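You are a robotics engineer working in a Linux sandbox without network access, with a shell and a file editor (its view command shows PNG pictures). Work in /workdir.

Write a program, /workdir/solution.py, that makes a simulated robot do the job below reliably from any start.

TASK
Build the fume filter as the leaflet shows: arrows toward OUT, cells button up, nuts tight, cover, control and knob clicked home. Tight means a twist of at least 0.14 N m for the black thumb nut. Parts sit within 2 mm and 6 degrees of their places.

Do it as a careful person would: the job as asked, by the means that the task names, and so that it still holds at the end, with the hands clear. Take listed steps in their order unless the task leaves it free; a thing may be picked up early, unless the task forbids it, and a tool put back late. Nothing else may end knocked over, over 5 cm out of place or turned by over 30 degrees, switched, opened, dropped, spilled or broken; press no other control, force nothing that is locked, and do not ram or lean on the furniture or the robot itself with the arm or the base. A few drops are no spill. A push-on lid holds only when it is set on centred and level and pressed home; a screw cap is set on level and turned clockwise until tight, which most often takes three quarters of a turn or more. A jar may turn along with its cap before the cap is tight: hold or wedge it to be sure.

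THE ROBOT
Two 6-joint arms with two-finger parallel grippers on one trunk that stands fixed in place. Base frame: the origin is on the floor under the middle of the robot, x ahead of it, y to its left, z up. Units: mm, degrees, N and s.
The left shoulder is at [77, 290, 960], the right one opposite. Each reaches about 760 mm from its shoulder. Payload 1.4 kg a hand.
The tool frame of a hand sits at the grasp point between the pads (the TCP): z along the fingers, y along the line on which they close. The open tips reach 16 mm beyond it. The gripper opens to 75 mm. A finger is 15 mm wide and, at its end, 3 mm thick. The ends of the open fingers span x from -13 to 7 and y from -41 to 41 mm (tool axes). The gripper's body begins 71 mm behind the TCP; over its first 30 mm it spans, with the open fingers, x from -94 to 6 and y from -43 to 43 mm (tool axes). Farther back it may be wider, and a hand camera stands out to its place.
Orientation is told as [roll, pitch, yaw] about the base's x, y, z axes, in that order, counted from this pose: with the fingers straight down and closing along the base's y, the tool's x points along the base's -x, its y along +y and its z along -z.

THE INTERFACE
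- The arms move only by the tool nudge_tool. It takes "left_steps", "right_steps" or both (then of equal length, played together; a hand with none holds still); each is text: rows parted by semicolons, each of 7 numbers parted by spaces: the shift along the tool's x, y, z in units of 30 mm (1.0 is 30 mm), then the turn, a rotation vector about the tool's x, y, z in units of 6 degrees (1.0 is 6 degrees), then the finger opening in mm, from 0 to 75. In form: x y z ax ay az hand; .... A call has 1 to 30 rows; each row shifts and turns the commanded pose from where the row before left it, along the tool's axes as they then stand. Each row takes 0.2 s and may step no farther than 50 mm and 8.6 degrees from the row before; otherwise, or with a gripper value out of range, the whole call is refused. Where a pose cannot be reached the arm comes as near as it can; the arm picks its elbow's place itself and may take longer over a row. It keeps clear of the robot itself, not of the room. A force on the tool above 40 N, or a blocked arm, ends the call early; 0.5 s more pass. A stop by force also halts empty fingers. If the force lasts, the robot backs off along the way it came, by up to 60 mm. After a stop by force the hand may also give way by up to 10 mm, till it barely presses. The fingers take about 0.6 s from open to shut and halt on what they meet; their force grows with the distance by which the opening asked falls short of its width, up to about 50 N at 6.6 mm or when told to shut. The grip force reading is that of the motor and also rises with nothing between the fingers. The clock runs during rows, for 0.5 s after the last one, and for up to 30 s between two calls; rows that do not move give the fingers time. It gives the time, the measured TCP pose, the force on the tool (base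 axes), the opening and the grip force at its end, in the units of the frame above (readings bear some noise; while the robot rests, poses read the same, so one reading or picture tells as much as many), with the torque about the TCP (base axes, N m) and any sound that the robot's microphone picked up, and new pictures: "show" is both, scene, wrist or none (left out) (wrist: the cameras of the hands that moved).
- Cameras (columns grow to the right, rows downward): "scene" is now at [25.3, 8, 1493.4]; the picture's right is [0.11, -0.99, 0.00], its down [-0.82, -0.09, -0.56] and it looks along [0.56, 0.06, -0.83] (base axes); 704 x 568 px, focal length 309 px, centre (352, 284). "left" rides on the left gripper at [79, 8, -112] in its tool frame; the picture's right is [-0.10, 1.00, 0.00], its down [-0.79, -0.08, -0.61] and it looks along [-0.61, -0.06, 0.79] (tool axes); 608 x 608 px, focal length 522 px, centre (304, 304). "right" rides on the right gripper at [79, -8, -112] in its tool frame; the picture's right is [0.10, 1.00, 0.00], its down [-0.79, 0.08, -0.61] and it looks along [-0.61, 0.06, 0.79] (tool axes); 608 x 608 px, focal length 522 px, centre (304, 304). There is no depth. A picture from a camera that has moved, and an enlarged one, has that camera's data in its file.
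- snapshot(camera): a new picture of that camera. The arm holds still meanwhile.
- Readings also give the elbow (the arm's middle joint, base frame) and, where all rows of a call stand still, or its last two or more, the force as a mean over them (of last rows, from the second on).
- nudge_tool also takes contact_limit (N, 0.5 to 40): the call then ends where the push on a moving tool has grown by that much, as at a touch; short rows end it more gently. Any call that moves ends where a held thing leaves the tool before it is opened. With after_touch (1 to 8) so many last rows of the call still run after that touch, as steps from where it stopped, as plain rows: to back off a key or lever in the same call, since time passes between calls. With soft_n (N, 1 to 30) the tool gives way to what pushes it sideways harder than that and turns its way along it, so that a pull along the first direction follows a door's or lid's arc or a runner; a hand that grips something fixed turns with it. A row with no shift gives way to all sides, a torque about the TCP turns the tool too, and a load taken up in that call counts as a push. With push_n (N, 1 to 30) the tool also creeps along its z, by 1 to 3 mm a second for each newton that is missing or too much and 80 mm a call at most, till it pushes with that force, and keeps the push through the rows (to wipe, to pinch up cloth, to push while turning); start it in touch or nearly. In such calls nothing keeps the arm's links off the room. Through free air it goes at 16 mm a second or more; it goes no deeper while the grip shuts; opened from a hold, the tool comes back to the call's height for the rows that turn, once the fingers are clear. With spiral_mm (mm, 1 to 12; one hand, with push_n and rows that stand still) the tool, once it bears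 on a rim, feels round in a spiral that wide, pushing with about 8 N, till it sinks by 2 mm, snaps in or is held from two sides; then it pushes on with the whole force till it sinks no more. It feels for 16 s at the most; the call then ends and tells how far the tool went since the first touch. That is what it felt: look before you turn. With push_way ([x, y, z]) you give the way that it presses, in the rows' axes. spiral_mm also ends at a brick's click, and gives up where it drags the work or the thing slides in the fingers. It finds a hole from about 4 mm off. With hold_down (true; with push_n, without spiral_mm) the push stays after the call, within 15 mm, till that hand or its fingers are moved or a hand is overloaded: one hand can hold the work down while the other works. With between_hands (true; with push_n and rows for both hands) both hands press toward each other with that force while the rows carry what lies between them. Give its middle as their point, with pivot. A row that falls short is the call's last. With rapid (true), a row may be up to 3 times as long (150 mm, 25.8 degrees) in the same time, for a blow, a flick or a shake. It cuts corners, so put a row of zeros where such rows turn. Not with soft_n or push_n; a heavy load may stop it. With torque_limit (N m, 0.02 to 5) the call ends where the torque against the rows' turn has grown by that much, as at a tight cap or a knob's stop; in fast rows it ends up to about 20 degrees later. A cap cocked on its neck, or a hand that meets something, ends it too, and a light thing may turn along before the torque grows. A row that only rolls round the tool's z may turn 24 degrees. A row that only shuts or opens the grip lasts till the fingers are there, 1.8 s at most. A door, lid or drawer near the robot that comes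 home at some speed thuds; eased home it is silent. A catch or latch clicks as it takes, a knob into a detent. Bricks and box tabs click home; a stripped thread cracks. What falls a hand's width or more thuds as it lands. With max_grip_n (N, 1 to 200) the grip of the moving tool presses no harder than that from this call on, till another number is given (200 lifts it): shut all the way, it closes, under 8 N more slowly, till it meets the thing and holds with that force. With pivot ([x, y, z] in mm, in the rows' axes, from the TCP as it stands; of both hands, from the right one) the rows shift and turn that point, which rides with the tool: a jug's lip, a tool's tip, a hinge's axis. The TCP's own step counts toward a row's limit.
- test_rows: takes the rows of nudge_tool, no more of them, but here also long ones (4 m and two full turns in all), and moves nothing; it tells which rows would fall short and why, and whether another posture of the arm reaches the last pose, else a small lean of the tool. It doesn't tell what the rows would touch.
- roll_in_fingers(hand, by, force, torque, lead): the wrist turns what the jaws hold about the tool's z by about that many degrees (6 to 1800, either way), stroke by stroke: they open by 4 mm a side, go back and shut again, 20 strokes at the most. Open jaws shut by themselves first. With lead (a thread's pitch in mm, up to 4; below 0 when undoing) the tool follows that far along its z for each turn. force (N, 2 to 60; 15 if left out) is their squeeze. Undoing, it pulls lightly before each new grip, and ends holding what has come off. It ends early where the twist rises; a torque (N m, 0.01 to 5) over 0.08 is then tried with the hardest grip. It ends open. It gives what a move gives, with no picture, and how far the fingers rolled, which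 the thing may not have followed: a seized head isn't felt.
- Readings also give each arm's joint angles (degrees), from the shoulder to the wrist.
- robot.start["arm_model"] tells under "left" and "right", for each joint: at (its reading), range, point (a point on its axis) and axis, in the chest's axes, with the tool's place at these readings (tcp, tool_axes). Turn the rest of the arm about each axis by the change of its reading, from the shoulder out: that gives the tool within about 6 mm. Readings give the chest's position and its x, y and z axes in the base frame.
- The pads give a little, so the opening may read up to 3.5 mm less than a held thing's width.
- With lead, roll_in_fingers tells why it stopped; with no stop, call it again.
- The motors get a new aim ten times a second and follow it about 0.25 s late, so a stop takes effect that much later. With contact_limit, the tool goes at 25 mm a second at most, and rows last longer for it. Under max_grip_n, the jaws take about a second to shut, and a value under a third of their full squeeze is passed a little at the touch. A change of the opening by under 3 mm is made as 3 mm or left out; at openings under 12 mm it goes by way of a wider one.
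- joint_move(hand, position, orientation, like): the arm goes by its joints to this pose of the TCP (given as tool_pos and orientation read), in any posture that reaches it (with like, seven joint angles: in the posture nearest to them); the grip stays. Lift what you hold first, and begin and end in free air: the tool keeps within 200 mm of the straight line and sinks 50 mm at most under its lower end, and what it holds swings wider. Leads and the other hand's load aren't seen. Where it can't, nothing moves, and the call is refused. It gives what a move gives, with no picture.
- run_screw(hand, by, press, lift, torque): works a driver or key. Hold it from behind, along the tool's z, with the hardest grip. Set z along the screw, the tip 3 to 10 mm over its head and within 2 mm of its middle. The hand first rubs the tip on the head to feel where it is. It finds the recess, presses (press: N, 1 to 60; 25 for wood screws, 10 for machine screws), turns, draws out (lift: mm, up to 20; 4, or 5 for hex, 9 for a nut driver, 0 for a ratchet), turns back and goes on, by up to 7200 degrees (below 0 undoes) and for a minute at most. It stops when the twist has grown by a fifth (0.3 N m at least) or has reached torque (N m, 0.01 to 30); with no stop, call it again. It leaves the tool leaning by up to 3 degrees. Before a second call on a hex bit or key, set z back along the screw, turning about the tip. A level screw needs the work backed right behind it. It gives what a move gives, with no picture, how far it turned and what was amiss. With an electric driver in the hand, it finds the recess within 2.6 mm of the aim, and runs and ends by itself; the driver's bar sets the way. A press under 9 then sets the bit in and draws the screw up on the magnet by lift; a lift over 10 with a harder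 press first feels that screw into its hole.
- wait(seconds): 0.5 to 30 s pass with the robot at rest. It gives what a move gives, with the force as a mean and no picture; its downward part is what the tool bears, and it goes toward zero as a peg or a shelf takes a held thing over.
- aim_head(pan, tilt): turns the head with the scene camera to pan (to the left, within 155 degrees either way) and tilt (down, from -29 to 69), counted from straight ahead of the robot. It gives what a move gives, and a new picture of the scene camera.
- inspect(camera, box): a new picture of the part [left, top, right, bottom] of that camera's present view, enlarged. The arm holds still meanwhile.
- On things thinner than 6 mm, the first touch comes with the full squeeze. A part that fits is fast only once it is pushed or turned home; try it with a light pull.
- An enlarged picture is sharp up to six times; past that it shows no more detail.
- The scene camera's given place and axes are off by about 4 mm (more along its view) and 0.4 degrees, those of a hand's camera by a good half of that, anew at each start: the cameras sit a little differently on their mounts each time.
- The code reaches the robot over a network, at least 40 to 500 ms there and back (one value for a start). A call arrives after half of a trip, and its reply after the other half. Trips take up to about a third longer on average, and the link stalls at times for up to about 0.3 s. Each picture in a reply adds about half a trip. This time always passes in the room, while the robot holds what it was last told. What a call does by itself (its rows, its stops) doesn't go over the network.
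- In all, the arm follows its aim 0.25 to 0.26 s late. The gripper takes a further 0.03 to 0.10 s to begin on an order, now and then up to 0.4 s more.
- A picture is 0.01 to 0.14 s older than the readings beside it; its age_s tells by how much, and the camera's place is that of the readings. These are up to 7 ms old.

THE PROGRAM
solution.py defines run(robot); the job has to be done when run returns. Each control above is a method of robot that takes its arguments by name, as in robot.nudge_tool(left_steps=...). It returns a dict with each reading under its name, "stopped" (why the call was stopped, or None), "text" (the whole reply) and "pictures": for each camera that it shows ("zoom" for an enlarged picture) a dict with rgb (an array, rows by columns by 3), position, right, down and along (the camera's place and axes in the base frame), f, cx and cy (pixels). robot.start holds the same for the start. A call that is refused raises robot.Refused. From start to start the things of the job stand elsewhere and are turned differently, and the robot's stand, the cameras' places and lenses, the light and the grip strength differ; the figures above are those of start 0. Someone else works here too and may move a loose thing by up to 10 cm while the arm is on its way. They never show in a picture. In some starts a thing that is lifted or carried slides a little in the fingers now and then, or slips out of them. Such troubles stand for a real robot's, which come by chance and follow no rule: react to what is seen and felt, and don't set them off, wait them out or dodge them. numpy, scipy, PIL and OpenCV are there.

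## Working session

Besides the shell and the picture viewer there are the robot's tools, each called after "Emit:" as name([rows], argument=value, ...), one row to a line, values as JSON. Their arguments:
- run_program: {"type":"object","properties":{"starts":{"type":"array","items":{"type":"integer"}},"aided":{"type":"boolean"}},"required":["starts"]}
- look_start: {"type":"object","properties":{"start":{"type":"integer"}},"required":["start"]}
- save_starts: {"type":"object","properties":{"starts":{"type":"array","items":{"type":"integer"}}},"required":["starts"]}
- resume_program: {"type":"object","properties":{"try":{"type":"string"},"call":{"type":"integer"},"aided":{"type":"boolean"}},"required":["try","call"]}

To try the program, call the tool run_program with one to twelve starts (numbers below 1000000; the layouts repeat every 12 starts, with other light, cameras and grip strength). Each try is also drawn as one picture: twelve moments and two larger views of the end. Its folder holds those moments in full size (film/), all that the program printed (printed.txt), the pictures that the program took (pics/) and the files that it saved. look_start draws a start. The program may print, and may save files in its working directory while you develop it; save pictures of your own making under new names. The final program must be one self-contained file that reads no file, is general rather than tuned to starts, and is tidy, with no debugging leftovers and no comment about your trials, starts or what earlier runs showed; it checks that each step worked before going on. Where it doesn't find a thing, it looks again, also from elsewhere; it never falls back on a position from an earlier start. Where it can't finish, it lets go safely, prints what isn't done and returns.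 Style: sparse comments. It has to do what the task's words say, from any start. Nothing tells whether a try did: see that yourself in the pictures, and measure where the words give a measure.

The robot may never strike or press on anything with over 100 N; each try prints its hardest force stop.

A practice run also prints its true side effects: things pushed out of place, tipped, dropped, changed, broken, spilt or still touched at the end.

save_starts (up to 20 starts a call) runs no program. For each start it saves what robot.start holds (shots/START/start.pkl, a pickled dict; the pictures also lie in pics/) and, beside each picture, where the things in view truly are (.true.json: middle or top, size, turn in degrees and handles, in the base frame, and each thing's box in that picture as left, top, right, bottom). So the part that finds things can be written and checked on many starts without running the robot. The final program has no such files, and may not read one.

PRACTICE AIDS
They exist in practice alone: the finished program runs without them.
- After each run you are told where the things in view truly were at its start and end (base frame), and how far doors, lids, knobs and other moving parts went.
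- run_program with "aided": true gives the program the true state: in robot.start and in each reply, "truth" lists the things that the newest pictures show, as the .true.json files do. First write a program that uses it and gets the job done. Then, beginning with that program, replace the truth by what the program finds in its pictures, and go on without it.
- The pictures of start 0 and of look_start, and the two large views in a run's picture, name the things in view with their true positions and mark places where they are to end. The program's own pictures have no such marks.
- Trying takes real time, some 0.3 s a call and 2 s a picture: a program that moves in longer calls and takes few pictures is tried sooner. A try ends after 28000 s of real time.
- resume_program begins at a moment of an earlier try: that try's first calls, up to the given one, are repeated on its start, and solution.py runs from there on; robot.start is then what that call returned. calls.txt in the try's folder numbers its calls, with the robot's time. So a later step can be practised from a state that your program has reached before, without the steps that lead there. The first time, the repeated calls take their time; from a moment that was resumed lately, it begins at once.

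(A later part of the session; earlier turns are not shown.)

Emit:
run_program(starts=[132,133,137,139,142,143], aided=true)

```text
start 132: the program ran to its end; ended at 2351 s after 1488 calls; force stops 0; side effects: none; picture: runs/045_start132/film.png
truly, at the start (base frame, mm): filter base middle [560.0, -7.0, 780.0], turned -68.0 degrees; filter grille middle [443.0, 383.0, 765.0], turned -81.0 degrees; dust filter middle [397.0, 202.0, 765.0], turned -67.0 degrees; pleated filter middle [569.0, 238.0, 765.0], turned -84.0 degrees; carbon cartridge middle [561.0, 144.0, 765.0], turned -89.0 degrees; filter grille middle [691.0, 122.0, 765.0], turned -123.0 degrees; filter hood middle [627.0, -223.0, 764.0], turned -95.0 degrees; damper ring middle [512.0, -137.0, 744.0], turned -92.0 degrees; battery cell middle [508.0, 199.0, 758.0], turned -125.0 degrees; damper ring middle [515.0, -175.0, 744.0], turned -91.0 degrees; battery cell middle [376.0, 69.0, 758.0], turned -62.0 degrees; black thumb nut middle [442.0, -256.0, 747.0], turned -81.0 degrees; black thumb nut middle [557.0, -337.0, 747.0], turned -113.0 degrees; cell cover middle [431.0, -197.0, 752.0], turned -59.0 degrees; speed control middle [411.0, -72.0, 755.0], turned -115.0 degrees; speed knob middle [485.0, -211.0, 747.0], turned -81.0 degrees
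truly, at the end (base frame, mm): filter base middle [426.0, -61.0, 780.0], turned -137.0 degrees; filter grille middle [476.0, -28.0, 771.0], turned -137.0 degrees; dust filter middle [466.0, -38.0, 771.0], turned -137.0 degrees; pleated filter middle [449.0, -53.0, 771.0], turned -137.0 degrees; carbon cartridge middle [432.0, -69.0, 771.0], turned -136.0 degrees; carbon cartridge middle [418.0, -82.0, 771.0], turned -137.0 degrees; filter fan middle [403.0, -96.0, 771.0], turned -137.0 degrees; filter grille middle [390.0, -109.0, 771.0], turned -137.0 degrees; filter hood middle [433.0, -69.0, 790.0], turned -137.0 degrees; damper ring middle [462.0, -100.0, 805.0], turned -155.0 degrees; battery cell middle [433.0, 10.0, 764.0], turned -50.0 degrees; damper ring middle [405.0, -38.0, 805.0], turned -3.0 degrees; battery cell middle [415.0, -7.0, 764.0], turned -60.0 degrees; black thumb nut middle [462.0, -99.0, 815.0], turned 2.0 degrees; black thumb nut middle [404.0, -38.0, 815.0], turned -168.0 degrees; cell cover middle [424.0, 2.0, 773.0], turned 44.0 degrees
The filter is built.

start 133: the program ran to its end; ended at 2560 s after 1539 calls; force stops 0; side effects: none; picture: runs/045_start133/film.png
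truly, at the start (base frame, mm): filter base middle [580.0, 36.0, 780.0], turned -77.0 degrees; filter grille middle [383.0, 222.0, 765.0], turned -60.0 degrees; dust filter middle [473.0, 168.0, 765.0], turned -123.0 degrees; pleated filter middle [589.0, 388.0, 765.0], turned -116.0 degrees; carbon cartridge middle [495.0, 252.0, 765.0], turned -62.0 degrees; carbon cartridge middle [585.0, 185.0, 765.0], turned -65.0 degrees; filter fan middle [539.0, 310.0, 765.0], turned -121.0 degrees; filter grille middle [728.0, 240.0, 765.0], turned -65.0 degrees; filter hood middle [634.0, -168.0, 764.0], turned -77.0 degrees; damper ring middle [520.0, -166.0, 744.0], turned -65.0 degrees; battery cell middle [380.0, 75.0, 758.0], turned -77.0 degrees; damper ring middle [528.0, -254.0, 744.0], turned -116.0 degrees; battery cell middle [466.0, 44.0, 758.0], turned -63.0 degrees; black thumb nut middle [636.0, -320.0, 747.0], turned -67.0 degrees; black thumb nut middle [585.0, -307.0, 747.0], turned -87.0 degrees; cell cover middle [405.0, -289.0, 752.0], turned -98.0 degrees
truly, at the end (base frame, mm): filter base middle [426.0, -60.0, 780.0], turned -134.0 degrees; filter grille middle [475.0, -25.0, 771.0], turned -134.0 degrees; dust filter middle [465.0, -36.0, 771.0], turned -134.0 degrees; pleated filter middle [450.0, -51.0, 771.0], turned -134.0 degrees; carbon cartridge middle [420.0, -81.0, 771.0], turned -135.0 degrees; carbon cartridge middle [433.0, -68.0, 771.0], turned -134.0 degrees; filter grille middle [392.0, -110.0, 771.0], turned -134.0 degrees; filter hood middle [434.0, -68.0, 790.0], turned -134.0 degrees; damper ring middle [404.0, -38.0, 805.0], turned -34.0 degrees; battery cell middle [413.0, -7.0, 764.0], turned -12.0 degrees; damper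 ring middle [464.0, -97.0, 805.0], turned -77.0 degrees; battery cell middle [431.0, 12.0, 764.0], turned -11.0 degrees; black thumb nut middle [403.0, -38.0, 815.0], turned -40.0 degrees; black thumb nut middle [464.0, -96.0, 815.0], turned -125.0 degrees; cell cover middle [422.0, 3.0, 773.0], turned -134.0 degrees; speed control middle [363.0, -60.0, 761.0], turned 46.0 degrees
The filter is built.

start 137: the program ran to its end; ended at 2896 s after 1725 calls; force stops 0; side effects: none; picture: runs/045_start137/film.png
truly, at the start (base frame, mm): filter base middle [555.0, 21.0, 780.0], turned -59.0 degrees; filter grille middle [588.0, 335.0, 765.0], turned -75.0 degrees; dust filter middle [414.0, 207.0, 765.0], turned -108.0 degrees; pleated filter middle [658.0, 330.0, 765.0], turned -87.0 degrees; carbon cartridge middle [455.0, 289.0, 765.0], turned -56.0 degrees; carbon cartridge middle [560.0, 242.0, 765.0], turned -96.0 degrees; filter fan middle [666.0, 181.0, 765.0], turned -74.0 degrees; filter grille middle [735.0, 252.0, 765.0], turned -65.0 degrees; filter hood middle [692.0, -213.0, 764.0], turned -94.0 degrees; battery cell middle [557.0, 156.0, 758.0], turned -57.0 degrees; damper ring middle [575.0, -174.0, 744.0], turned -72.0 degrees; battery cell middle [473.0, 159.0, 758.0], turned -120.0 degrees; black thumb nut middle [576.0, -280.0, 747.0], turned -65.0 degrees; black thumb nut middle [398.0, -313.0, 747.0], turned -65.0 degrees; cell cover middle [469.0, -318.0, 752.0], turned -77.0 degrees; speed control middle [385.0, -71.0, 755.0], turned -99.0 degrees
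truly, at the end (base frame, mm): filter base middle [429.0, -48.0, 780.0], turned -133.0 degrees; filter grille middle [396.0, -98.0, 771.0], turned -134.0 degrees; filter hood middle [437.0, -55.0, 790.0], turned -133.0 degrees; damper ring middle [468.0, -85.0, 805.0], turned -65.0 degrees; damper ring middle [406.0, -27.0, 805.0], turned -50.0 degrees; black thumb nut middle [406.0, -26.0, 815.0], turned 37.0 degrees; black thumb nut middle [467.0, -84.0, 815.0], turned -107.0 degrees; cell cover middle [424.0, 15.0, 773.0], turned 47.0 degrees; speed control middle [365.0, -49.0, 761.0], turned 47.0 degrees; speed knob middle [365.0, -49.0, 774.0], turned -55.0 degrees; scrap tray middle [605.0, 600.0, 754.0], turned -90.0 degrees
The filter is built.

start 139: the program ran to its end; ended at 2360 s after 1476 calls; force stops 0; side effects: none; picture: runs/045_start139/film.png
truly, at the start (base frame, mm): filter base middle [619.0, 21.0, 780.0], turned -99.0 degrees; filter grille middle [438.0, 332.0, 765.0], turned -86.0 degrees; dust filter middle [480.0, 275.0, 765.0], turned -106.0 degrees; pleated filter middle [553.0, 247.0, 765.0], turned -95.0 degrees; carbon cartridge middle [383.0, 289.0, 765.0], turned -55.0 degrees; carbon cartridge middle [616.0, 205.0, 765.0], turned -104.0 degrees; filter fan middle [652.0, 288.0, 765.0], turned -80.0 degrees; filter grille middle [610.0, 157.0, 765.0], turned -65.0 degrees; filter hood middle [668.0, -189.0, 764.0], turned -97.0 degrees; damper ring middle [501.0, -102.0, 744.0], turned -99.0 degrees; battery cell middle [493.0, 40.0, 758.0], turned -66.0 degrees; damper ring middle [416.0, -154.0, 744.0], turned -119.0 degrees; battery cell middle [517.0, 200.0, 758.0], turned -75.0 degrees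; black thumb nut middle [624.0, -322.0, 747.0], turned -116.0 degrees; black thumb nut middle [434.0, -310.0, 747.0], turned -122.0 degrees; cell cover middle [469.0, -253.0, 752.0], turned -89.0 degrees
truly, at the end (base frame, mm): filter base middle [426.0, -50.0, 780.0], turned -136.0 degrees; filter grille middle [475.0, -16.0, 771.0], turned -135.0 degrees; dust filter middle [464.0, -26.0, 771.0], turned -136.0 degrees; pleated filter middle [449.0, -41.0, 771.0], turned -136.0 degrees; carbon cartridge middle [432.0, -57.0, 771.0], turned -136.0 degrees; carbon cartridge middle [418.0, -70.0, 771.0], turned -136.0 degrees; filter fan middle [404.0, -85.0, 771.0], turned -135.0 degrees; filter grille middle [390.0, -98.0, 771.0], turned -136.0 degrees; filter hood middle [433.0, -58.0, 790.0], turned -136.0 degrees; damper ring middle [404.0, -27.0, 805.0], turned -70.0 degrees; battery cell middle [413.0, 5.0, 764.0], turned -9.0 degrees; damper ring middle [463.0, -88.0, 805.0], turned -48.0 degrees; battery cell middle [432.0, 23.0, 764.0], turned -42.0 degrees; black thumb nut middle [403.0, -27.0, 815.0], turned -46.0 degrees; black thumb nut middle [462.0, -87.0, 815.0], turned -43.0 degrees; cell cover middle [423.0, 13.0, 773.0], turned -135.0 degrees
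The filter is built.

start 142: the program ran to its end; ended at 2676 s after 1420 calls; force stops 0; side effects: none; picture: runs/045_start142/film.png
truly, at the start (base frame, mm): filter base middle [618.0, -9.0, 780.0], turned -94.0 degrees; filter grille middle [447.0, 368.0, 765.0], turned -66.0 degrees; dust filter middle [421.0, 208.0, 765.0], turned -59.0 degrees; pleated filter middle [582.0, 391.0, 765.0], turned -104.0 degrees; carbon cartridge middle [457.0, 292.0, 765.0], turned -95.0 degrees; carbon cartridge middle [595.0, 242.0, 765.0], turned -107.0 degrees; filter fan middle [575.0, 289.0, 765.0], turned -103.0 degrees; filter grille middle [679.0, 137.0, 765.0], turned -92.0 degrees; filter hood middle [642.0, -186.0, 764.0], turned -102.0 degrees; damper ring middle [446.0, -69.0, 744.0], turned -114.0 degrees; battery cell middle [397.0, 54.0, 758.0], turned -71.0 degrees; damper ring middle [470.0, -137.0, 744.0], turned -112.0 degrees; battery cell middle [427.0, 154.0, 758.0], turned -117.0 degrees; black thumb nut middle [422.0, -352.0, 747.0], turned -95.0 degrees; cell cover middle [406.0, -246.0, 752.0], turned -118.0 degrees; speed control middle [401.0, -130.0, 755.0], turned -85.0 degrees
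truly, at the end (base frame, mm): filter base middle [425.0, -48.0, 780.0], turned -133.0 degrees; filter grille middle [473.0, -12.0, 771.0], turned -133.0 degrees; dust filter middle [463.0, -23.0, 771.0], turned -133.0 degrees; pleated filter middle [448.0, -39.0, 771.0], turned -133.0 degrees; carbon cartridge middle [432.0, -56.0, 771.0], turned -133.0 degrees; carbon cartridge middle [419.0, -69.0, 771.0], turned -133.0 degrees; filter fan middle [404.0, -85.0, 771.0], turned -133.0 degrees; filter grille middle [392.0, -99.0, 771.0], turned -133.0 degrees; filter hood middle [434.0, -55.0, 790.0], turned -134.0 degrees; damper ring middle [402.0, -27.0, 805.0], turned -124.0 degrees; battery cell middle [411.0, 5.0, 764.0], turned -5.0 degrees; damper ring middle [464.0, -85.0, 805.0], turned -105.0 degrees; battery cell middle [428.0, 24.0, 764.0], turned -70.0 degrees; black thumb nut middle [402.0, -27.0, 815.0], turned -57.0 degrees; black thumb nut middle [463.0, -84.0, 815.0], turned -131.0 degrees; cell cover middle [420.0, 14.0, 773.0], turned -133.0 degrees
The filter is built.

start 143: the program ran to its end; ended at 3278 s after 1962 calls; force stops 0; side effects: none; picture: runs/045_start143/film.png
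truly, at the start (base frame, mm): filter base middle [549.0, 42.0, 780.0], turned -100.0 degrees; filter grille middle [384.0, 236.0, 765.0], turned -52.0 degrees; dust filter middle [458.0, 254.0, 765.0], turned -90.0 degrees; pleated filter middle [556.0, 356.0, 765.0], turned -94.0 degrees; carbon cartridge middle [516.0, 173.0, 765.0], turned -93.0 degrees; filter fan middle [646.0, 162.0, 765.0], turned -114.0 degrees; filter grille middle [691.0, 238.0, 765.0], turned -84.0 degrees; filter hood middle [647.0, -264.0, 764.0], turned -122.0 degrees; damper ring middle [617.0, -109.0, 744.0], turned -76.0 degrees; battery cell middle [435.0, 32.0, 758.0], turned -80.0 degrees; damper ring middle [503.0, -179.0, 744.0], turned -74.0 degrees; battery cell middle [448.0, 163.0, 758.0], turned -110.0 degrees; black thumb nut middle [493.0, -276.0, 747.0], turned -73.0 degrees; cell cover middle [418.0, -332.0, 752.0], turned -54.0 degrees; speed control middle [458.0, -195.0, 755.0], turned -86.0 degrees; speed knob middle [392.0, -111.0, 747.0], turned -122.0 degrees
truly, at the end (base frame, mm): filter base middle [422.0, -63.0, 780.0], turned -134.0 degrees; filter grille middle [471.0, -28.0, 771.0], turned -134.0 degrees; dust filter middle [461.0, -38.0, 771.0], turned -135.0 degrees; pleated filter middle [446.0, -54.0, 771.0], turned -134.0 degrees; carbon cartridge middle [416.0, -84.0, 771.0], turned -134.0 degrees; carbon cartridge middle [429.0, -70.0, 771.0], turned -134.0 degrees; filter grille middle [388.0, -113.0, 771.0], turned -134.0 degrees; filter hood middle [430.0, -70.0, 790.0], turned -135.0 degrees; damper ring middle [400.0, -41.0, 805.0], turned 36.0 degrees; battery cell middle [409.0, -10.0, 764.0], turned 39.0 degrees; damper ring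 middle [460.0, -100.0, 805.0], turned -49.0 degrees; battery cell middle [427.0, 9.0, 764.0], turned -62.0 degrees; black thumb nut middle [399.0, -41.0, 815.0], turned -124.0 degrees; black thumb nut middle [460.0, -99.0, 815.0], turned -20.0 degrees; cell cover middle [418.0, 0.0, 773.0], turned 46.0 degrees; speed control middle [359.0, -63.0, 761.0], turned 46.0 degrees
The filter is built.
```

```bash
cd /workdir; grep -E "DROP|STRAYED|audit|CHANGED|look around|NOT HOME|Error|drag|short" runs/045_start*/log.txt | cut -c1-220
```

```text
runs/045_start132/log.txt: 103   159 drag left 3.53 [425.  -62.  739.6]
runs/045_start132/log.txt: 124   197   short [-4.6  3.2]
runs/045_start132/log.txt:1487  2345 audit [('hood', 0.61, 405.0), ('cell ', 0.91, 77.0), ('pleat', 0.0, 0.0), ('dust ', 0.0, 0.0), ('carbo', 0.0, 0.0), ('carbo', 0.0, 0.0), ('knob', 0.86, 42.0), ('cell', 0.0, 0.0), ('ce
runs/045_start132/log.txt:1488  2345 audit [('hood', 0.61, 405.0), ('cell ', 0.91, 77.0), ('knob', 0.87, 42.0), ('thumb', 0.86, 58.0), ('thumb', 0.82, 58.0)]
runs/045_start133/log.txt:  95   150 drag left 3.00 [425.  -62.  734.2]
runs/045_start133/log.txt: 109   175   short [-10.    4.9]
runs/045_start133/log.txt: 387   657 CHANGED the hand does not come to its place
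runs/045_start133/log.txt: 880  1467 CHANGED the damper ring is not where it was
runs/045_start133/log.txt:1538  2554 audit [('hood', 0.65, 408.0), ('cell ', 0.91, 78.0), ('pleat', 0.0, 0.0), ('dust ', 0.0, 0.0), ('carbo', 0.0, 0.0), ('carbo', 0.0, 0.0), ('knob', 0.89, 42.0), ('cell', 0.0, 0.0), ('ce
runs/045_start133/log.txt:1539  2554 audit [('hood', 0.65, 408.0), ('cell ', 0.91, 78.0), ('knob', 0.89, 42.0), ('thumb', 0.83, 58.0), ('thumb', 0.81, 58.0)]
runs/045_start137/log.txt: 130   212 drag left 3.56 [425.  -62.  743.4]
runs/045_start137/log.txt: 152   254   short [-4.6  1.7]
runs/045_start137/log.txt: 722  1180 CHANGED the hand does not come to its place
runs/045_start137/log.txt: 801  1322 CHANGED the hand does not come to its place
runs/045_start137/log.txt: 824  1357 audit [('fan', 0.86, 104.0)]
runs/045_start137/log.txt: 892  1481 audit [('fan', 0.74, 104.0)]
runs/045_start137/log.txt:1666  2797 CHANGED the hand does not come to its place
runs/045_start137/log.txt:1724  2889 audit [('hood', 0.69, 411.0), ('cell ', 0.89, 78.0), ('pleat', 0.0, 0.0), ('dust ', 0.0, 0.0), ('carbo', 0.0, 0.0), ('carbo', 0.0, 0.0), ('knob', 0.79, 42.0), ('cell', 0.0, 0.0), ('ce
runs/045_start137/log.txt:1725  2889 audit [('hood', 0.69, 411.0), ('cell ', 0.9, 78.0), ('knob', 0.81, 42.0), ('thumb', 0.85, 58.0), ('thumb', 0.86, 58.0)]
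runs/045_start139/log.txt: 172   268 drag left 3.27 [425.  -62.  741.1]
runs/045_start139/log.txt: 192   300   short [-5.9 -1.9]
runs/045_start139/log.txt: 550   864 audit [('fan', 0.86, 106.0)]
runs/045_start139/log.txt:1475  2353 audit [('hood', 0.72, 408.0), ('cell ', 0.92, 78.0), ('pleat', 0.0, 0.0), ('dust ', 0.0, 0.0), ('carbo', 0.0, 0.0), ('carbo', 0.0, 0.0), ('knob', 0.81, 42.0), ('cell', 0.0, 0.0), ('ce
runs/045_start139/log.txt:1476  2353 audit [('hood', 0.73, 408.0), ('cell ', 0.92, 78.0), ('knob', 0.8, 42.0), ('thumb', 0.9, 58.0), ('thumb', 0.87, 58.0)]
runs/045_start142/log.txt: 141   256 drag left 4.00 [425.  -62.  736.6]
runs/045_start142/log.txt: 165   305   short [-6.  -0.3]
runs/045_start142/log.txt:1419  2667 audit [('hood', 0.69, 410.0), ('cell ', 0.92, 77.0), ('pleat', 0.0, 0.0), ('dust ', 0.0, 0.0), ('carbo', 0.0, 0.0), ('carbo', 0.0, 0.0), ('knob', 0.9, 42.0), ('cell', 0.0, 0.0), ('cel
runs/045_start142/log.txt:1420  2667 audit [('hood', 0.7, 410.0), ('cell ', 0.92, 77.0), ('knob', 0.86, 42.0), ('thumb', 0.9, 58.0), ('thumb', 0.87, 58.0)]
runs/045_start143/log.txt:  25    40 CHANGED the knob is not where it was
runs/045_start143/log.txt:  99   158 drag left 1.92 [425.  -62.  742.4]
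runs/045_start143/log.txt: 129   210   short [-5.   3.8]
runs/045_start143/log.txt: 614  1013 NOT HOME fan
runs/045_start143/log.txt: 676  1113 NOT HOME fan
runs/045_start143/log.txt: 714  1173 CHANGED the fan faces another way
runs/045_start143/log.txt: 786  1292 CHANGED the fan faces another way
runs/045_start143/log.txt:1240  2066 audit [('fan', 0.0, 0.0)]
runs/045_start143/log.txt:1961  3271 audit [('hood', 0.75, 413.0), ('cell ', 0.92, 78.0), ('pleat', 0.0, 0.0), ('dust ', 0.0, 0.0), ('carbo', 0.0, 0.0), ('carbo', 0.0, 0.0), ('cell', 0.0, 0.0), ('cell', 0.0, 0.0), ('damp
runs/045_start143/log.txt:1962  3271 audit [('hood', 0.76, 413.0), ('cell ', 0.92, 78.0), ('thumb', 0.89, 58.0), ('thumb', 0.92, 58.0), ('knob', 0.91, 42.0)]
```

```bash
cd /workdir && cat dev/t_nut.py; cat dev/sum.sh; grep -E "SEAT" runs/045_start*/log.txt | cut -c15-200 | grep -E "knob|control|cover|nut|cell" | cut -c1-170
```

```text
import pickle, numpy as np, glob, re, sys
for d in sorted(sum((glob.glob(f'/workdir/runs/{r}_start*') for r in sys.argv[1:]),[])):
    c=pickle.load(open(d+'/calls.pkl','rb'))
    W=[l.split() for l in open(d+'/log.txt') if ' wring ' in l]
    hot=[w for w in W if float(w[5])>0.1]
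    if not hot: continue
    groups=[]
    for w in hot:
        if not groups or int(w[0])-int(groups[-1][-1][0])>60: groups.append([])
        groups[-1].append(w)
    for g in groups:
        i=int(g[-1][0])-1; r=c[i][2]
        idle=float(g[0][4])-float(g[0][5])
        def yaw(js):
            for j in js:
                t=[x for x in c[j][2].get('truth') or [] if 'thumb' in x['name'] and x['centre'][2]>800]
                if c[j][0]=='snapshot' and t:
                    b=[x for x in c[j][2]['truth'] if x['name']=='filter base']
                    x=min(t,key=lambda x:np.hypot(x['centre'][0]-r['right_tool_pos'][0],x['centre'][1]-r['right_tool_pos'][1]))
                    k=[k for k in x if 'turn' in k or 'yaw' in k][0]
                    return x[k],b[0][k] if b else np.nan
            return np.nan,np.nan
        a,b=yaw(range(int(g[0][0]),0,-1)),yaw(range(i,len(c)))
        print(d[-11:],'grip',r['right_gripper_force'],'idle %.2f'%idle,'net',' '.join('%.2f'%(float(w[4])-idle) for w in g),'| rolls %.0f..%.0f hand %.0f nut %.0f base %.0f'%(float(g[0][3]),float(g[-1][3]),95-float(g[-1][3]),(a[0]-b[0])%360,a[1]-b[1]))
#!/bin/bash
# usage: sum.sh runNNN [extra grep]   short log of every start of a run
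for d in /workdir/runs/${1}_start*; do echo "== $(basename $d)"; grep -E "NOT HOME|make way|DROP|TILTED|CHANGED|Failed|Error|aside|stage|SEAT|stall|missing \['|tight|${2:-zzzz}" $d/log.txt | sed 's/\.0,/,/g; s/\.0\]/]/g; s/  */ /g; s/; the commanded.*//; s/real .*//; s/SEAT \([a-z ]*\)\[[^]]*\]/S \1/' | cut -c1-${W:-125}; done
132/log.txt: 606   966 SEAT cell [-29. -47.  23.] [ 0.   0.2 -0.5 -0.3  0.3  0. ] true [-28.3 -46.7  24. ] yaw 76.00 tilt 0 [746.0, 781.0] real 786
132/log.txt: 660  1056 SEAT cell [-55. -47.  23.] [ 0.2  0.4 -0.7 -0.6  0.3 -0. ] true [-54.4 -47.4  24. ] yaw 87.00 tilt 0 [746.0, 781.0] real 845
132/log.txt: 713  1136 SEAT cell cover [-42. -47.  33.] [-0.1 -0.  -0.3  0.5 -0.2  0.1] true [-41.7 -47.4  33. ] yaw 181.00 tilt 0 [761.0, 785.0] real 904
132/log.txt: 786  1262 SEAT speed control [ 44. -46.  16.] [ 0.   0.1 -0.5 -0.1 -0.5 -0.1] true [ 43. -46.  21.] yaw 0.00 tilt 0 [746.0, 776.0] real 989
132/log.txt: 975  1530 SEAT thumb nut [ 0.  52.  80.6] [-0.2  0.2 -1.  -0.3 -0.1 -0. ] true [ 0.2 51.6 81. ] yaw 143.00 tilt 0 [814.0, 827.0] real 1194
132/log.txt:1187  1873 SEAT thumb nut [ 0.  52.  75.2] [ 0.  0. -0.  0.  0. -0.] true [ 0.5 52.3 75. ] yaw 138.00 tilt 0 [809.0, 822.0] real 1731
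132/log.txt:1227  1930 SEAT thumb nut [  0.  -32.   80.6] [-0.1 -0.2  0.6 -0.   0.1  0. ] true [ -0.2 -31.8  81. ] yaw -25.00 tilt 0 [814.0, 827.0] real 1775
132/log.txt:1441  2277 SEAT thumb nut [  0.  -32.   75.2] [-0. -0. -0.  0.  0.  0.] true [  0.4 -31.8  75. ] yaw -31.00 tilt 0 [809.0, 822.0] real 2424
132/log.txt:1479  2336 SEAT knob [ 44. -46.  34.] [0.1 0.  1.6 0.1 0.2 0. ] real 2494
133/log.txt: 603  1000 SEAT cell [-29. -47.  23.] [-0.  -0.2 -1.1  0.4  0.1  0. ] true [-28.6 -48.5  24. ] yaw 121.00 tilt 0 [746.0, 781.0] real 803
133/log.txt: 661  1098 SEAT cell [-55. -47.  23.] [ 0.1  0.3 -0.1 -0.5  0.1 -0. ] true [-54.7 -46.9  24. ] yaw 123.00 tilt 0 [746.0, 781.0] real 873
133/log.txt: 701  1164 SEAT cell cover [-42. -47.  33.] [-0.1 -0.  -0.1  0.4 -0.   0.4] true [-42.  -47.4  33. ] yaw 1.00 tilt 0 [761.0, 785.0] real 917
133/log.txt: 771  1294 SEAT speed control [ 44. -46.  16.] [ 0.2 -0.  -0.7  0.1  0.  -0.2] real 1007
133/log.txt: 994  1629 SEAT thumb nut [ 0.  52.  80.6] [-0.2  0.3 -0.2 -0.1 -0.1  0. ] true [-0.3 51.7 81. ] yaw 14.00 tilt 0 [814.0, 827.0] real 1265
133/log.txt:1203  1992 SEAT thumb nut [ 0.  52.  75.2] [-0.  0.  0.  0. -0.  0.] true [-0.1 52.4 75. ] yaw 8.00 tilt 0 [809.0, 822.0] real 1809
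133/log.txt:1263  2084 SEAT thumb nut [  0.  -32.   80.6] [-0.  -0.   0.8 -0.1  0.  -0. ] true [ -1.  -31.8  81. ] yaw 100.00 tilt 0 [814.0, 827.0] real 1879
133/log.txt:1481  2459 SEAT thumb nut [  0.  -32.   75.2] [ 0. -0.  0.  0. -0.  0.] true [  0.2 -31.8  75. ] yaw 94.00 tilt 0 [809.0, 822.0] real 2662
133/log.txt:1530  2545 SEAT knob [ 44. -46.  34.] [ 0.2 -0.1  1.1  0.   0.1  0. ] real 2753
137/log.txt: 549   884 SEAT cell [-29. -47.  23.] [ 0.1  0.  -0.5  0.3  0.2 -0. ] true [-28.5 -47.1  24. ] yaw 65.00 tilt 0 [746.0, 781.0] real 689
137/log.txt: 596   955 SEAT cell [-55. -47.  23.] [-0.  -0.  -0.7  0.  -0.5 -0. ] true [-54.7 -46.9  24. ] yaw 116.00 tilt 0 [746.0, 781.0] real 744
137/log.txt: 657  1057 SEAT cell cover [-42. -47.  33.] [-0.1  0.1 -0.2  0.3 -0.2 -0. ] true [-42.  -47.4  33. ] yaw 180.00 tilt 0 [761.0, 785.0] real 828
137/log.txt: 860  1431 SEAT speed control [ 44. -46.  16.] [ 0.1 -0.  -0.6  0.1  0.1 -0.1] true [ 43.7 -45.4  22. ] yaw 180.00 tilt 0 [747.0, 777.0] real 1104
137/log.txt: 883  1469 SEAT speed control [ 44. -46.  16.] [ 0.2 -0.  -1.4  0.2  0.1 -0.2] true [ 43.7 -45.4  21. ] yaw 180.00 tilt 0 [746.0, 776.0] real 1125
137/log.txt:1127  1860 SEAT thumb nut [ 0.  52.  80.6] [0.4 0.1 1.5 0.2 0.  0. ] true [-0.3 51.7 81. ] yaw 39.00 tilt 0 [814.0, 827.0] real 1403
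137/log.txt:1323  2209 SEAT thumb nut [ 0.  52.  75.2] [-0. -0. -0.  0.  0. -0.] true [-0.4 51.9 75. ] yaw 26.00 tilt 0 [808.0, 821.0] real 1948
137/log.txt:1356  2264 SEAT thumb nut [  0.  -32.   80.6] [-0.2 -0.3  0.1  0.1 -0.  -0. ] true [ -0.  -32.6  81. ] yaw 177.00 tilt 0 [814.0, 827.0] real 1992
137/log.txt:1575  2637 SEAT thumb nut [  0.  -32.   75.2] [ 0.  0. -0.  0.  0. -0.] true [ -0.4 -31.8  75. ] yaw 170.00 tilt 0 [809.0, 822.0] real 2851
137/log.txt:1716  2880 SEAT knob [ 44. -46.  34.] [ 0.1 -0.   2.1 -0.   0.1  0. ] true [ 44.4 -46.1  34. ] yaw 78.00 tilt 0 [767.0, 781.0] real 3146
139/log.txt: 542   855 SEAT cell [-29. -47.  23.] [ 0.1  0.1 -0.5  0.2  0.3  0. ] true [-28.4 -46.9  24. ] yaw 127.00 tilt 0 [746.0, 781.0] real 700
139/log.txt: 605   954 SEAT cell [-55. -47.  23.] [-0.1 -0.2 -0.7  0.2 -0.4 -0. ] true [-55.3 -47.8  24. ] yaw 93.00 tilt 0 [746.0, 781.0] real 776
139/log.txt: 639  1010 SEAT cell cover [-42. -47.  33.] [-0.1  0.1 -0.4  0.4 -0.2  0.4] true [-42.5 -46.6  33. ] yaw 0.00 tilt 0 [761.0, 785.0] real 817
139/log.txt: 694  1100 SEAT speed control [ 44. -46.  16.] [ 0.3 -0.1 -0.9  0.1  0.5 -0.2] real 888
139/log.txt: 895  1403 SEAT thumb nut [ 0.  52.  80.6] [-0.3  0.4 -2.5 -0.2 -0.2 -0. ] true [ 0.2 51.6 81. ] yaw 105.00 tilt 0 [814.0, 827.0] real 1108
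139/log.txt:1123  1780 SEAT thumb nut [ 0.  52.  75.2] [ 0. -0.  0.  0.  0.  0.] true [-0.2 51.6 75. ] yaw 93.00 tilt 0 [808.0, 821.0] real 1690
139/log.txt:1197  1891 SEAT thumb nut [  0.  -32.   80.6] [-0.1  0.   0.4 -0.1  0.1 -0. ] true [ -0.2 -31.8  81. ] yaw 95.00 tilt 0 [814.0, 827.0] real 1772
139/log.txt:1412  2253 SEAT thumb nut [  0.  -32.   75.2] [ 0.  0.  0. -0. -0. -0.] true [  0.6 -32.5  75. ] yaw 90.00 tilt 0 [809.0, 822.0] real 2542
139/log.txt:1467  2344 SEAT knob [ 44. -46.  34.] [ 0.3 -0.1  1.1  0.1  0.1  0. ] real 2638
142/log.txt: 604  1132 SEAT cell [-29. -47.  23.] [ 0.1  0.1 -1.  -0.   0.2  0. ] true [-27.8 -46.4  24. ] yaw 129.00 tilt 0 [746.0, 781.0] real 861
142/log.txt: 644  1205 SEAT cell [-55. -47.  23.] [ 0.1  0.2 -1.5 -0.2  0.  -0. ] true [-54.  -46.2  24. ] yaw 63.00 tilt 0 [746.0, 781.0] real 909
142/log.txt: 692  1300 SEAT cell cover [-42. -47.  33.] [-0.1 -0.1 -0.5  0.3 -0.1  0. ] true [-42.  -47.4  33. ] yaw 0.00 tilt 0 [761.0, 785.0] real 970
142/log.txt: 728  1366 SEAT speed control [ 44. -46.  16.] [-0.1 -0.  -0.8 -0.4 -0.1 -0.1] true [ 44.4 -46.1  21. ] yaw 1.00 tilt 0 [746.0, 776.0] real 1019
142/log.txt: 892  1647 SEAT thumb nut [ 0.  52.  80.6] [0.5 0.2 2.1 0.1 0.1 0. ] true [ 0.6 51.7 81. ] yaw 9.00 tilt 0 [814.0, 827.0] real 1235
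142/log.txt:1112  2078 SEAT thumb nut [ 0.  52.  75.2] [ 0.  0. -0.  0. -0.  0.] true [ 0.8 52.4 75. ] yaw 1.00 tilt 0 [808.0, 822.0] real 1879
142/log.txt:1153  2149 SEAT thumb nut [  0.  -32.   80.6] [-0.1 -0.3  0.1  0.2  0.1 -0. ] true [ -0.1 -31.9  81. ] yaw 81.00 tilt 0 [814.0, 827.0] real 1931
142/log.txt:1368  2570 SEAT thumb nut [  0.  -32.   75.2] [-0.  0. -0.  0. -0. -0.] true [  0.3 -31.1  75. ] yaw 76.00 tilt 0 [809.0, 822.0] real 2660
142/log.txt:1411  2656 SEAT knob [ 44. -46.  34.] [0.1 0.  1.  0.2 0.2 0. ] real 2759
143/log.txt: 982  1628 SEAT cell [-29. -47.  23.] [ 0.  -0.  -0.3  0.2  0.1 -0. ] true [-29.  -47.4  24. ] yaw 176.00 tilt 0 [746.0, 781.0] real 1196
143/log.txt:1016  1682 SEAT cell [-55. -47.  23.] [ 0.2  0.3 -0.8 -0.6  0.1 -0. ] true [-54.4 -47.4  24. ] yaw 76.00 tilt 0 [746.0, 781.0] real 1234
143/log.txt:1062  1764 SEAT cell cover [-42. -47.  33.] [-0.1  0.1 -0.4  0.4 -0.1  0.3] true [-42.5 -46.6  33. ] yaw 180.00 tilt 0 [761.0, 785.0] real 1289
143/log.txt:1124  1880 SEAT speed control [ 44. -46.  16.] [ 0.2 -0.  -1.3  0.1  0.1 -0.2] true [ 43.8 -45.3  21. ] yaw 180.00 tilt 0 [746.0, 776.0] real 1369
143/log.txt:1436  2366 SEAT thumb nut [ 0.  52.  80.6] [-0.1  0.2  0.1  0.1  0.1  0. ] true [-0.5 52.3 81. ] yaw 119.00 tilt 0 [814.0, 827.0] real 1726
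143/log.txt:1651  2737 SEAT thumb nut [ 0.  52.  75.2] [-0. -0. -0. -0.  0. -0.] true [ 0.4 52.3 75. ] yaw 113.00 tilt 0 [809.0, 822.0] real 2282
143/log.txt:1694  2807 SEAT thumb nut [  0.  -32.   80.6] [-0.  -0.2  0.2  0.3  0.1 -0. ] true [  0.2 -31.8  81. ] yaw 17.00 tilt 0 [814.0, 827.0] real 2335
143/log.txt:1900  3170 SEAT thumb nut [  0.  -32.   75.2] [ 0.  0. -0. -0.  0. -0.] true [  0.2 -31.8  75. ] yaw 10.00 tilt 0 [809.0, 822.0] real 3062
143/log.txt:1953  3262 SEAT knob [ 44. -46.  34.] [ 0.1 -0.   1.4  0.1  0.2  0. ] true [ 43.8 -45.3  34. ] yaw 112.00 tilt 0 [767.0, 781.0] real 3158
```

```bash
cd /workdir && grep -E "SEAT (fan|pleat)" runs/045_start*/log.txt | cut -c15-190; python dev/t_nut.py 045 | cut -c1-170; sed -n '1,200p' dev/log.sh; awk '$1>=560 && $1<=940' runs/045_start143/log.txt | grep -Ev "settle|look|landed|>|gap|take|MARK" | cut -c1-190 | head -70
```

```text
132/log.txt: 409   649 SEAT pleated filter [-22.8  10.   31. ] [-0.1 -0.1 -0.5 -0.2 -0.4  0. ] true [-23.3   9.2  31. ] yaw 1.00 tilt 0 [746.0, 796.0] real 535
132/log.txt: 560   889 SEAT fan [40.6 10.  31. ] [ 0.  -0.1 -0.6 -0.3  0.1  0.2] true [39.6  9.9 31. ] yaw 1.00 tilt 0 [746.0, 796.0] real 727
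133/log.txt: 450   752 SEAT pleated filter [-22.8  10.   31. ] [-0.1 -0.1 -0.2 -0.1 -0.3 -0.1] true [-23.    8.6  31. ] yaw 0.00 tilt 0 [746.0, 796.0] real 603
133/log.txt: 563   936 SEAT fan [40.6 10.  31. ] [ 0.  -0.   0.6 -0.2  0.3  0.2] true [41.4  9.9 31. ] yaw 0.00 tilt 0 [746.0, 796.0] real 746
137/log.txt: 371   601 SEAT pleated filter [-22.8  10.   31. ] [-0.1 -0.1 -0.5 -0.  -0.2 -0.3] true [-23.  10.  31.] yaw 0.00 tilt 0 [746.0, 796.0] real 473
137/log.txt: 500   804 SEAT fan [40.6 10.  31. ] [-0.2 -0.   0.2 -0.9 -0.5 -0.2] true [40.7 10.6 31. ] yaw 0.00 tilt 0 [746.0, 796.0] real 625
139/log.txt: 356   553 SEAT pleated filter [-22.8  10.   31. ] [-0.2 -0.1 -0.4 -0.2 -0.4 -0.2] true [-23.  10.  31.] yaw 0.00 tilt 0 [746.0, 796.0] real 443
139/log.txt: 498   784 SEAT fan [40.6 10.  31. ] [-0.1 -0.  -0.5 -0.2  0.1 -0.1] true [41.2  9.2 31. ] yaw 0.00 tilt 0 [746.0, 796.0] real 637
142/log.txt: 415   776 SEAT pleated filter [-22.8  10.   31. ] [-0.2 -0.   0.2 -0.3 -0.2 -0.3] true [-22.3  10.7  31. ] yaw 0.00 tilt 0 [746.0, 796.0] real 602
142/log.txt: 566  1059 SEAT fan [40.6 10.  31. ] [-0.3 -0.  -0.4 -0.2 -0.4 -0.1] true [40.   9.9 31. ] yaw 0.00 tilt 0 [746.0, 796.0] real 809
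143/log.txt: 361   588 SEAT pleated filter [-22.8  10.   31. ] [-0.1 -0.1 -0.  -0.3 -0.3 -0.1] true [-22.6   9.9  31. ] yaw 0.00 tilt 0 [746.0, 796.0] real 464
143/log.txt: 563   940 SEAT fan [40.6 10.  31. ] [-0.1 -0.1 17.8 -0.2 -0.4  0. ] true [39.6  8.5 40. ] yaw 2.00 tilt 55 [745.0, 815.0] real 749
143/log.txt: 585   972 SEAT fan [40.6 10.  31. ] [ 0.1 -0.   7.9  0.2 -0.1  0.9] true [40.3  9.2 40. ] yaw 4.00 tilt 53 [745.0, 815.0] real 772
143/log.txt: 614  1013 SEAT fan [40.6 10.  31. ] [ 0.2 -0.  12.6 -0.1  0.7  0.9] true [39.6 12.7 41. ] yaw 9.00 tilt 42 [745.0, 816.0] real 804
143/log.txt: 676  1113 SEAT fan [40.6 10.  31. ] [-0.  -0.   0.8 -0.7 -0.4  0.3] true [40.3 10.6 31. ] yaw 1.00 tilt 90 [746.0, 796.0] real 877
143/log.txt: 924  1524 SEAT fan [40.6 10.  31. ] [ 0.1  0.   0.8 -0.8  0.   0.4] true [40.3 10.6 31. ] yaw 1.00 tilt 0 [746.0, 796.0] real 1124
45_start132 grip 50.0 idle 0.08 net 0.15 0.19 0.19 0.24 | rolls 9..-4 hand 99 nut 91 base 0
45_start132 grip 50.1 idle 0.08 net 0.15 0.19 0.21 0.24 0.26 | rolls 10..-8 hand 103 nut 96 base 1
45_start133 grip 46.5 idle 0.08 net 0.18 0.20 0.26 | rolls 14..5 hand 90 nut 82 base 0
45_start133 grip 45.4 idle 0.08 net 0.12 0.15 0.19 0.20 0.22 0.24 | rolls 10..-13 hand 108 nut 96 base 0
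45_start137 grip 54.9 idle 0.07 net 0.21 0.24 0.32 | rolls 14..5 hand 90 nut 86 base 0
45_start137 grip 54.9 idle 0.07 net 0.13 0.15 0.19 0.21 0.23 0.28 | rolls 10..-13 hand 108 nut 97 base 0
45_start139 grip 47.2 idle 0.08 net 0.15 0.17 0.24 0.22 0.22 0.28 | rolls 10..-13 hand 108 nut 98 base 1
45_start139 grip 47.3 idle 0.08 net 0.15 0.21 0.25 | rolls 14..5 hand 90 nut 87 base 0
45_start142 grip 45.1 idle 0.08 net 0.12 0.11 0.15 0.21 0.25 | rolls 14..-4 hand 99 nut 85 base 0
45_start142 grip 45.4 idle 0.07 net 0.13 0.13 0.18 0.21 0.25 | rolls 14..-4 hand 99 nut 91 base 0
45_start143 grip 44.8 idle 0.08 net 0.11 0.16 0.25 | rolls 14..5 hand 90 nut 88 base 0
45_start143 grip 45.9 idle 0.08 net 0.12 0.14 0.18 0.24 0.25 | rolls 14..-4 hand 99 nut 92 base 0
#!/bin/bash
# usage: log.sh [run-suffix] [from-call] [grep -v pattern]
d=$(ls -d /workdir/runs/*${1} | tail -1); echo $d
awk -v a=${2:-0} '$1+0>=a || $1+0==0' $d/log.txt | grep -Ev "${3:-  look}" | cut -c1-${W:-170}
 563   940    sits 0.50 [-0.1 -0.1 17.8 -0.2 -0.4  0. ]
 563   940 SEAT fan [40.6 10.  31. ] [-0.1 -0.1 17.8 -0.2 -0.4  0. ] true [39.6  8.5 40. ] yaw 2.00 tilt 55 [745.0, 815.0] real 749
 578   962    press 5.00 [-0.1  0.5 -0.8] [1.88, -1.95, 9.21]
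 579   964    press 8.50 [-0.3  2.6 -2. ] [-0.09, 0.57, 12.26]
 580   965    press 12.00 [-1.   3.9 -3.2] [0.39, -0.2, 15.53]
 585   972    sits 0.42 [ 0.1 -0.   7.9  0.2 -0.1  0.9]
 585   972 SEAT fan [40.6 10.  31. ] [ 0.1 -0.   7.9  0.2 -0.1  0.9] true [40.3  9.2 40. ] yaw 4.00 tilt 53 [745.0, 815.0] real 772
 605  1000    press 5.00 [-0.6  0.6 -0.8] [0.03, -0.24, 7.63]
 606  1002    press 10.00 [-0.8  2.1 -2.5] [0.87, -0.67, 12.78]
 607  1003    press 15.00 [-1.5  3.7 -4.3] [-0.6, 0.36, 18.14]
 608  1005    press 20.00 [-3.   7.1 -7.4] [-2.34, 2.25, 21.94]
 609  1007    press 25.00 [ -4.6   8.9 -13.4] [1.12, -1.96, 25.96]
 614  1013    sits 0.46 [ 0.2 -0.  12.6 -0.1  0.7  0.9]
 614  1013 SEAT fan [40.6 10.  31. ] [ 0.2 -0.  12.6 -0.1  0.7  0.9] true [39.6 12.7 41. ] yaw 9.00 tilt 42 [745.0, 816.0] real 804
 614  1013 NOT HOME fan
 621  1023   base? 0 0.69 [ 0.4  0.8 -0.4  0.1 -0.1 -0. ]
 621  1023 survey level 742.41 missing [] real 810
 621  1023 fetch fan [40.8 10.  43.6] right 4.86 20.00 0.78
 667  1100    stall [-1.2  1.7 16.9  0.  -0.   0.2] [-0.6  2.6  1.2 -2.6 -0.6 -0.3] [-2.56, 1.32, 8.06]
 669  1104    seek [-3.1  3.2  5.9  0.1  0.4  0.6] [0. 0. 0. 0. 0. 0.] None
 669  1104    down [-3.1  3.2  5.9  0.1  0.4  0.6] [0. 0. 0. 0. 0. 0.] None
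 676  1113    sits 0.60 [-0.  -0.   0.8 -0.7 -0.4  0.3]
 676  1113 SEAT fan [40.6 10.  31. ] [-0.  -0.   0.8 -0.7 -0.4  0.3] true [40.3 10.6 31. ] yaw 1.00 tilt 90 [746.0, 796.0] real 877
 676  1113   badge fan [0.01, -0.01, None, None, None, None, None, None]
 676  1113 NOT HOME fan
 683  1120   base? 0 0.74 [ 0.5  0.4 -0.1  0.2 -0.2 -0.1]
 683  1120 survey level 742.41 missing [] real 882
 683  1120 stage fan [40.6 10.  31.8] right 6.56 50.00 9.78
 711  1168 stage fan [ 531.  -349.4  767.4] right 8.82 20.00 29.98
 714  1173   badge fan [-0.05, -0.07, -0.05, -0.06, None, None, None, None]
 714  1173 CHANGED the fan faces another way
 721  1181   base? 0 0.73 [-0.   2.3 -0.   0.1 -0.1  0. ]
 721  1181 survey level 742.41 missing [] real 918
 721  1181 stage fan [ 530.8 -349.3  767.4] right 14.03 20.00 19.98
 755  1239 stage fan [ 528.8 -342.5  767.4] right 3.65 50.00 0.03
 783  1286 stage fan [ 533.5 -351.6  767.4] right 7.83 20.00 30.01
 786  1292   badge fan [None, None, -0.04, -0.07, None, None, 0.03, 0.02]
 786  1292 CHANGED the fan faces another way
 793  1299   base? 0 0.74 [-0.   0.  -0.   0.  -0.1  0. ]
 793  1299 survey level 742.41 missing [] real 988
 793  1299 stage fan [ 533.6 -350.2  767.4] right 11.85 20.00 30.00
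 825  1352 stage fan [ 530.  -341.7  767.4] right 3.79 50.00 0.00
 853  1400 stage fan [ 531.2 -352.1  767.4] right 9.30 20.00 20.02
 885  1454 fetch fan [ 524.  -342.4  767.4] right 1.85 20.00 0.01
 918  1517    down [-0.5  0.2 14.5 -0.4 -0.6 -0.1] [-0.4  1.4  0.6 -0.8 -1.  -0.6] [-0.03, 0.55, 1.72]
 924  1524    sits 0.64 [ 0.1  0.   0.8 -0.8  0.   0.4]
 924  1524 SEAT fan [40.6 10.  31. ] [ 0.1  0.   0.8 -0.8  0.   0.4] true [40.3 10.6 31. ] yaw 1.00 tilt 0 [746.0, 796.0] real 1124
 924  1524 fetch cell [409.  117.1 759.4] left 1.57 18.05 0.01
```

```bash
cd /workdir && awk '$1>=520 && $1<=563' runs/045_start143/log.txt | cut -c1-200; echo; awk '$1>=340 && $1<=390' runs/045_start133/log.txt | cut -c1-200
```

```text
 523   872   settle [-1.7 -0.2 -1.1] 2.01 [ 0.  -0.1  0.3 -0.3 -0.3 -0.1] [49. 40. 89. 20. 90.  5.]
 527   880   settle [-1.5 -0.3 -1. ] 1.95 [0.2 0.1 0.  0.  0.1 0. ] [50. 41. 88. 21. 90.  5.]
 531   888   settle [ 1.1 -1.5 -0. ] 1.38 [ 0.   0.3 -0.4 -0.   0.1  0.1] [49. 41. 88. 21. 90.  5.]
 535   896   settle [-0.6 -0.8  0.5] 1.42 [ 0.1  0.  -0.2  0.2 -0.1 -0. ] [49. 41. 88. 21. 90.  5.]
 536   896   look l [-0.   0.   0.1  0.   0.   0. ] base:0.74 hood:0.54 cell:0.90 plea:0.80 dust:0.93 carb:0.83 carb:0.89 damp:0.96 fan:0.82 gril:0.81 knob:0.94
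 537   896   look l [ 0. -0.  0. -0.  0.  0.] fan:0.85
 537   896  landed [-1.4 -1.3  0.5 -0.2  0.3 -0.3] 3.31
 541   906   settle [-0.8  0.2 -0.8] 0.79 [ 0.1  0.2 -0.2  0.3  0.1  0.1] [49. 41. 88. 21. 90.  5.]
 542   906   look l [-0.  0.  0.  0. -0.  0.] base:0.75 hood:0.58 cell:0.89 plea:0.77 dust:0.96 carb:0.85 carb:0.88 damp:0.97 fan:0.78 gril:0.86 thum:0.98 knob:0.94
 543   906   look l [ 0.  0.  0.  0. -0. -0.] fan:0.85
 543   906  landed [-1.8 -0.4 -0.5  0.1  0.3 -0.2] 2.59
 547   915   settle [-0.6  1.3 -0.9] 1.18 [ 0.  -0.1  0.3 -0.1  0.2 -0. ] [49. 41. 88. 21. 91.  5.]
 551   923   settle [-0.4  0.4  1.3] 0.41 [ 0.  -0.3  0.2 -0.  -0.  -0.1] [49. 40. 88. 21. 90.  5.]
 552   923   look l [ 0.1  0.   0.1  0.  -0.   0. ] base:0.73 hood:0.57[-2.   0.  -0.  -0.1 -0.   0. ] cell:0.88 plea:0.81 dust:0.92 carb:0.84 carb:0.88 damp:0.96 fan:0.78 gril:0.83 gril:0.99 knob:0.9
 553   923   look l [ 0.   0.  -0.1 -0.  -0.   0. ] fan:0.87
 553   923  landed [-0.2  0.1  1.1 -0.   0.   0.4] 0.22
 553   923 MARK lined
 555   927    stall [ 8.3 -8.3 20.  -1.9 -1.8  0.4] [-0.1  2.6  1.3 -0.3 -0.6 -0.5] [-1.19, 1.65, 5.26]
 556   932    > nudge_tool the left tool went since the first touch: [-2.8, 1.8, -5.6] | stopped in row 1 (left hand): it sank and bears again, or is held from two sides; the commanded pose is now the
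 557   933    seek [  8.9 -10.4  17.   -4.9  -4.2   0.3] [0. 0. 0. 0. 0. 0.] None
 557   933    down [  8.9 -10.4  17.   -4.9  -4.2   0.3] [0. 0. 0. 0. 0. 0.] None
 563   940   look l [ 0.4  0.4 -0.6  0.1 -0.1  0.1] base:0.74 hood:0.64[-2.6 -0.9 -0.  -0.1 -0.  -0.3] cell:0.93[-1.5 -2.1 -0.   0.   0.  -1.1] plea:0.81 dust:0.90 carb:0.83 carb:0.85 damp:0.79 damp:0
 563   940    sits 0.50 [-0.1 -0.1 17.8 -0.2 -0.4  0. ]
 563   940 SEAT fan [40.6 10.  31. ] [-0.1 -0.1 17.8 -0.2 -0.4  0. ] true [39.6  8.5 40. ] yaw 2.00 tilt 55 [745.0, 815.0] real 749

 343   578   settle [-0.   0.9 -0.1] 1.08 [-0.1 -0.2  0.3 -0.2  0.1  0.1] [42. 53. 63. 43. 89.  1.]
 347   586   settle [-1.4 -0.5  0.1] 1.90 [ 0.2 -0.5  0.9 -0.6  0.1  0. ] [42. 53. 63. 42. 89.  1.]
 351   595   settle [-0.9 -0.7 -0.2] 1.63 [ 0.1 -0.   0.1 -0.1 -0.1  0. ] [42. 53. 62. 43. 88.  1.]
 355   603   settle [-1.8 -0.1 -0.1] 2.00 [ 0.2 -0.6  1.2 -0.8  0.1  0. ] [42. 53. 64. 42. 89.  1.]
 359   612   settle [ 0.4  0.8 -0.2] 1.22 [-0.  -0.1  0.2 -0.1  0.2  0.1] [42. 53. 62. 43. 89.  1.]
 360   612   look l [ 0.   0.1  0.3 -0.   0.   0. ] base:0.70 hood:0.61 plea:0.77[ 2.5  0.   2.2  0.8 -0.5 -0.3] dust:0.83 knob:0.95 spee:0.66 gril:0.78 gril:0.92
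 361   612   look l [-0.  -0.1  0.   0.  -0.  -0. ] plea:0.73
 361   612  landed [ 0.7  1.7 -4.4 -0.1  0.6  0.3] 2.02
 365   621   settle [-0.5 -0.4 -2.5] 0.81 [ 0.1  0.4 -0.1 -0.1  0.1 -0. ] [43. 53. 62. 43. 89.  1.]
 366   621   look l [-0.   0.  -0.1  0.   0.1  0. ] base:0.71 hood:0.60 cell:0.96 plea:0.92[-1.6 -0.3  0.4  0.4 -1.9  0. ] dust:0.79 knob:0.96 spee:0.69 gril:0.81 gril:0.92
 367   621   look l [ 0.  -0.2 -0.   0.  -0.   0. ] plea:0.91
 367   621  landed [ 0.1 -1.  -2.7 -1.7 -1.2 -0.2] 2.52
 372   632   settle [ 0.6  1.1 -0.7] 1.78 [-0.1  0.2 -0.2  0.2  0.   0.1] [42. 55. 57. 48. 90.  1.]
 376   642   settle [-0.5  0.7  0.9] 0.65 [-0.1 -0.2  0.2  0.1 -0.1  0.1] [42. 55. 57. 48. 90.  1.]
 377   642   look l [ 0.1  0.2  0.4 -0.1  0.   0. ] base:0.74 hood:0.60[-0.2 -2.2 -0.  -0.1 -0.1  0.1] plea:0.85[3.9 0.2 3.4 0.  4.  0.1] dust:0.75 knob:0.95 spee:0.67[-1.1 -1.4 -0.   0.   0.  -1. ] g
 378   642   look l [-0.  -0.1 -0.1  0.  -0.  -0. ] plea:0.84
 378   642  landed [ 0.8  2.  -3.3  2.7  3.1  0.1] 4.66
 383   652   settle [-1.   0.4  0.9] 0.92 [ 0.2 -0.2  0.1  0.2  0.4  0.2] [43. 50. 66. 40. 90.  2.]
 384   652   look l [-0.  -0.1 -0.   0.1  0.1  0. ] base:0.67 hood:0.61 cell:0.94 plea:0.89[ 0.5 -0.2  2.1  0.2  1.3 -0.2] dust:0.84 knob:0.96 spee:0.68 gril:0.80 gril:0.94
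 385   652   look l [-0.1 -0.2 -0.1  0.  -0.   0. ] plea:0.91
 385   652  landed [-0.  -2.2 -2.2  1.   1.3 -0. ] 2.57
 387   657 CHANGED the hand does not come to its place
```

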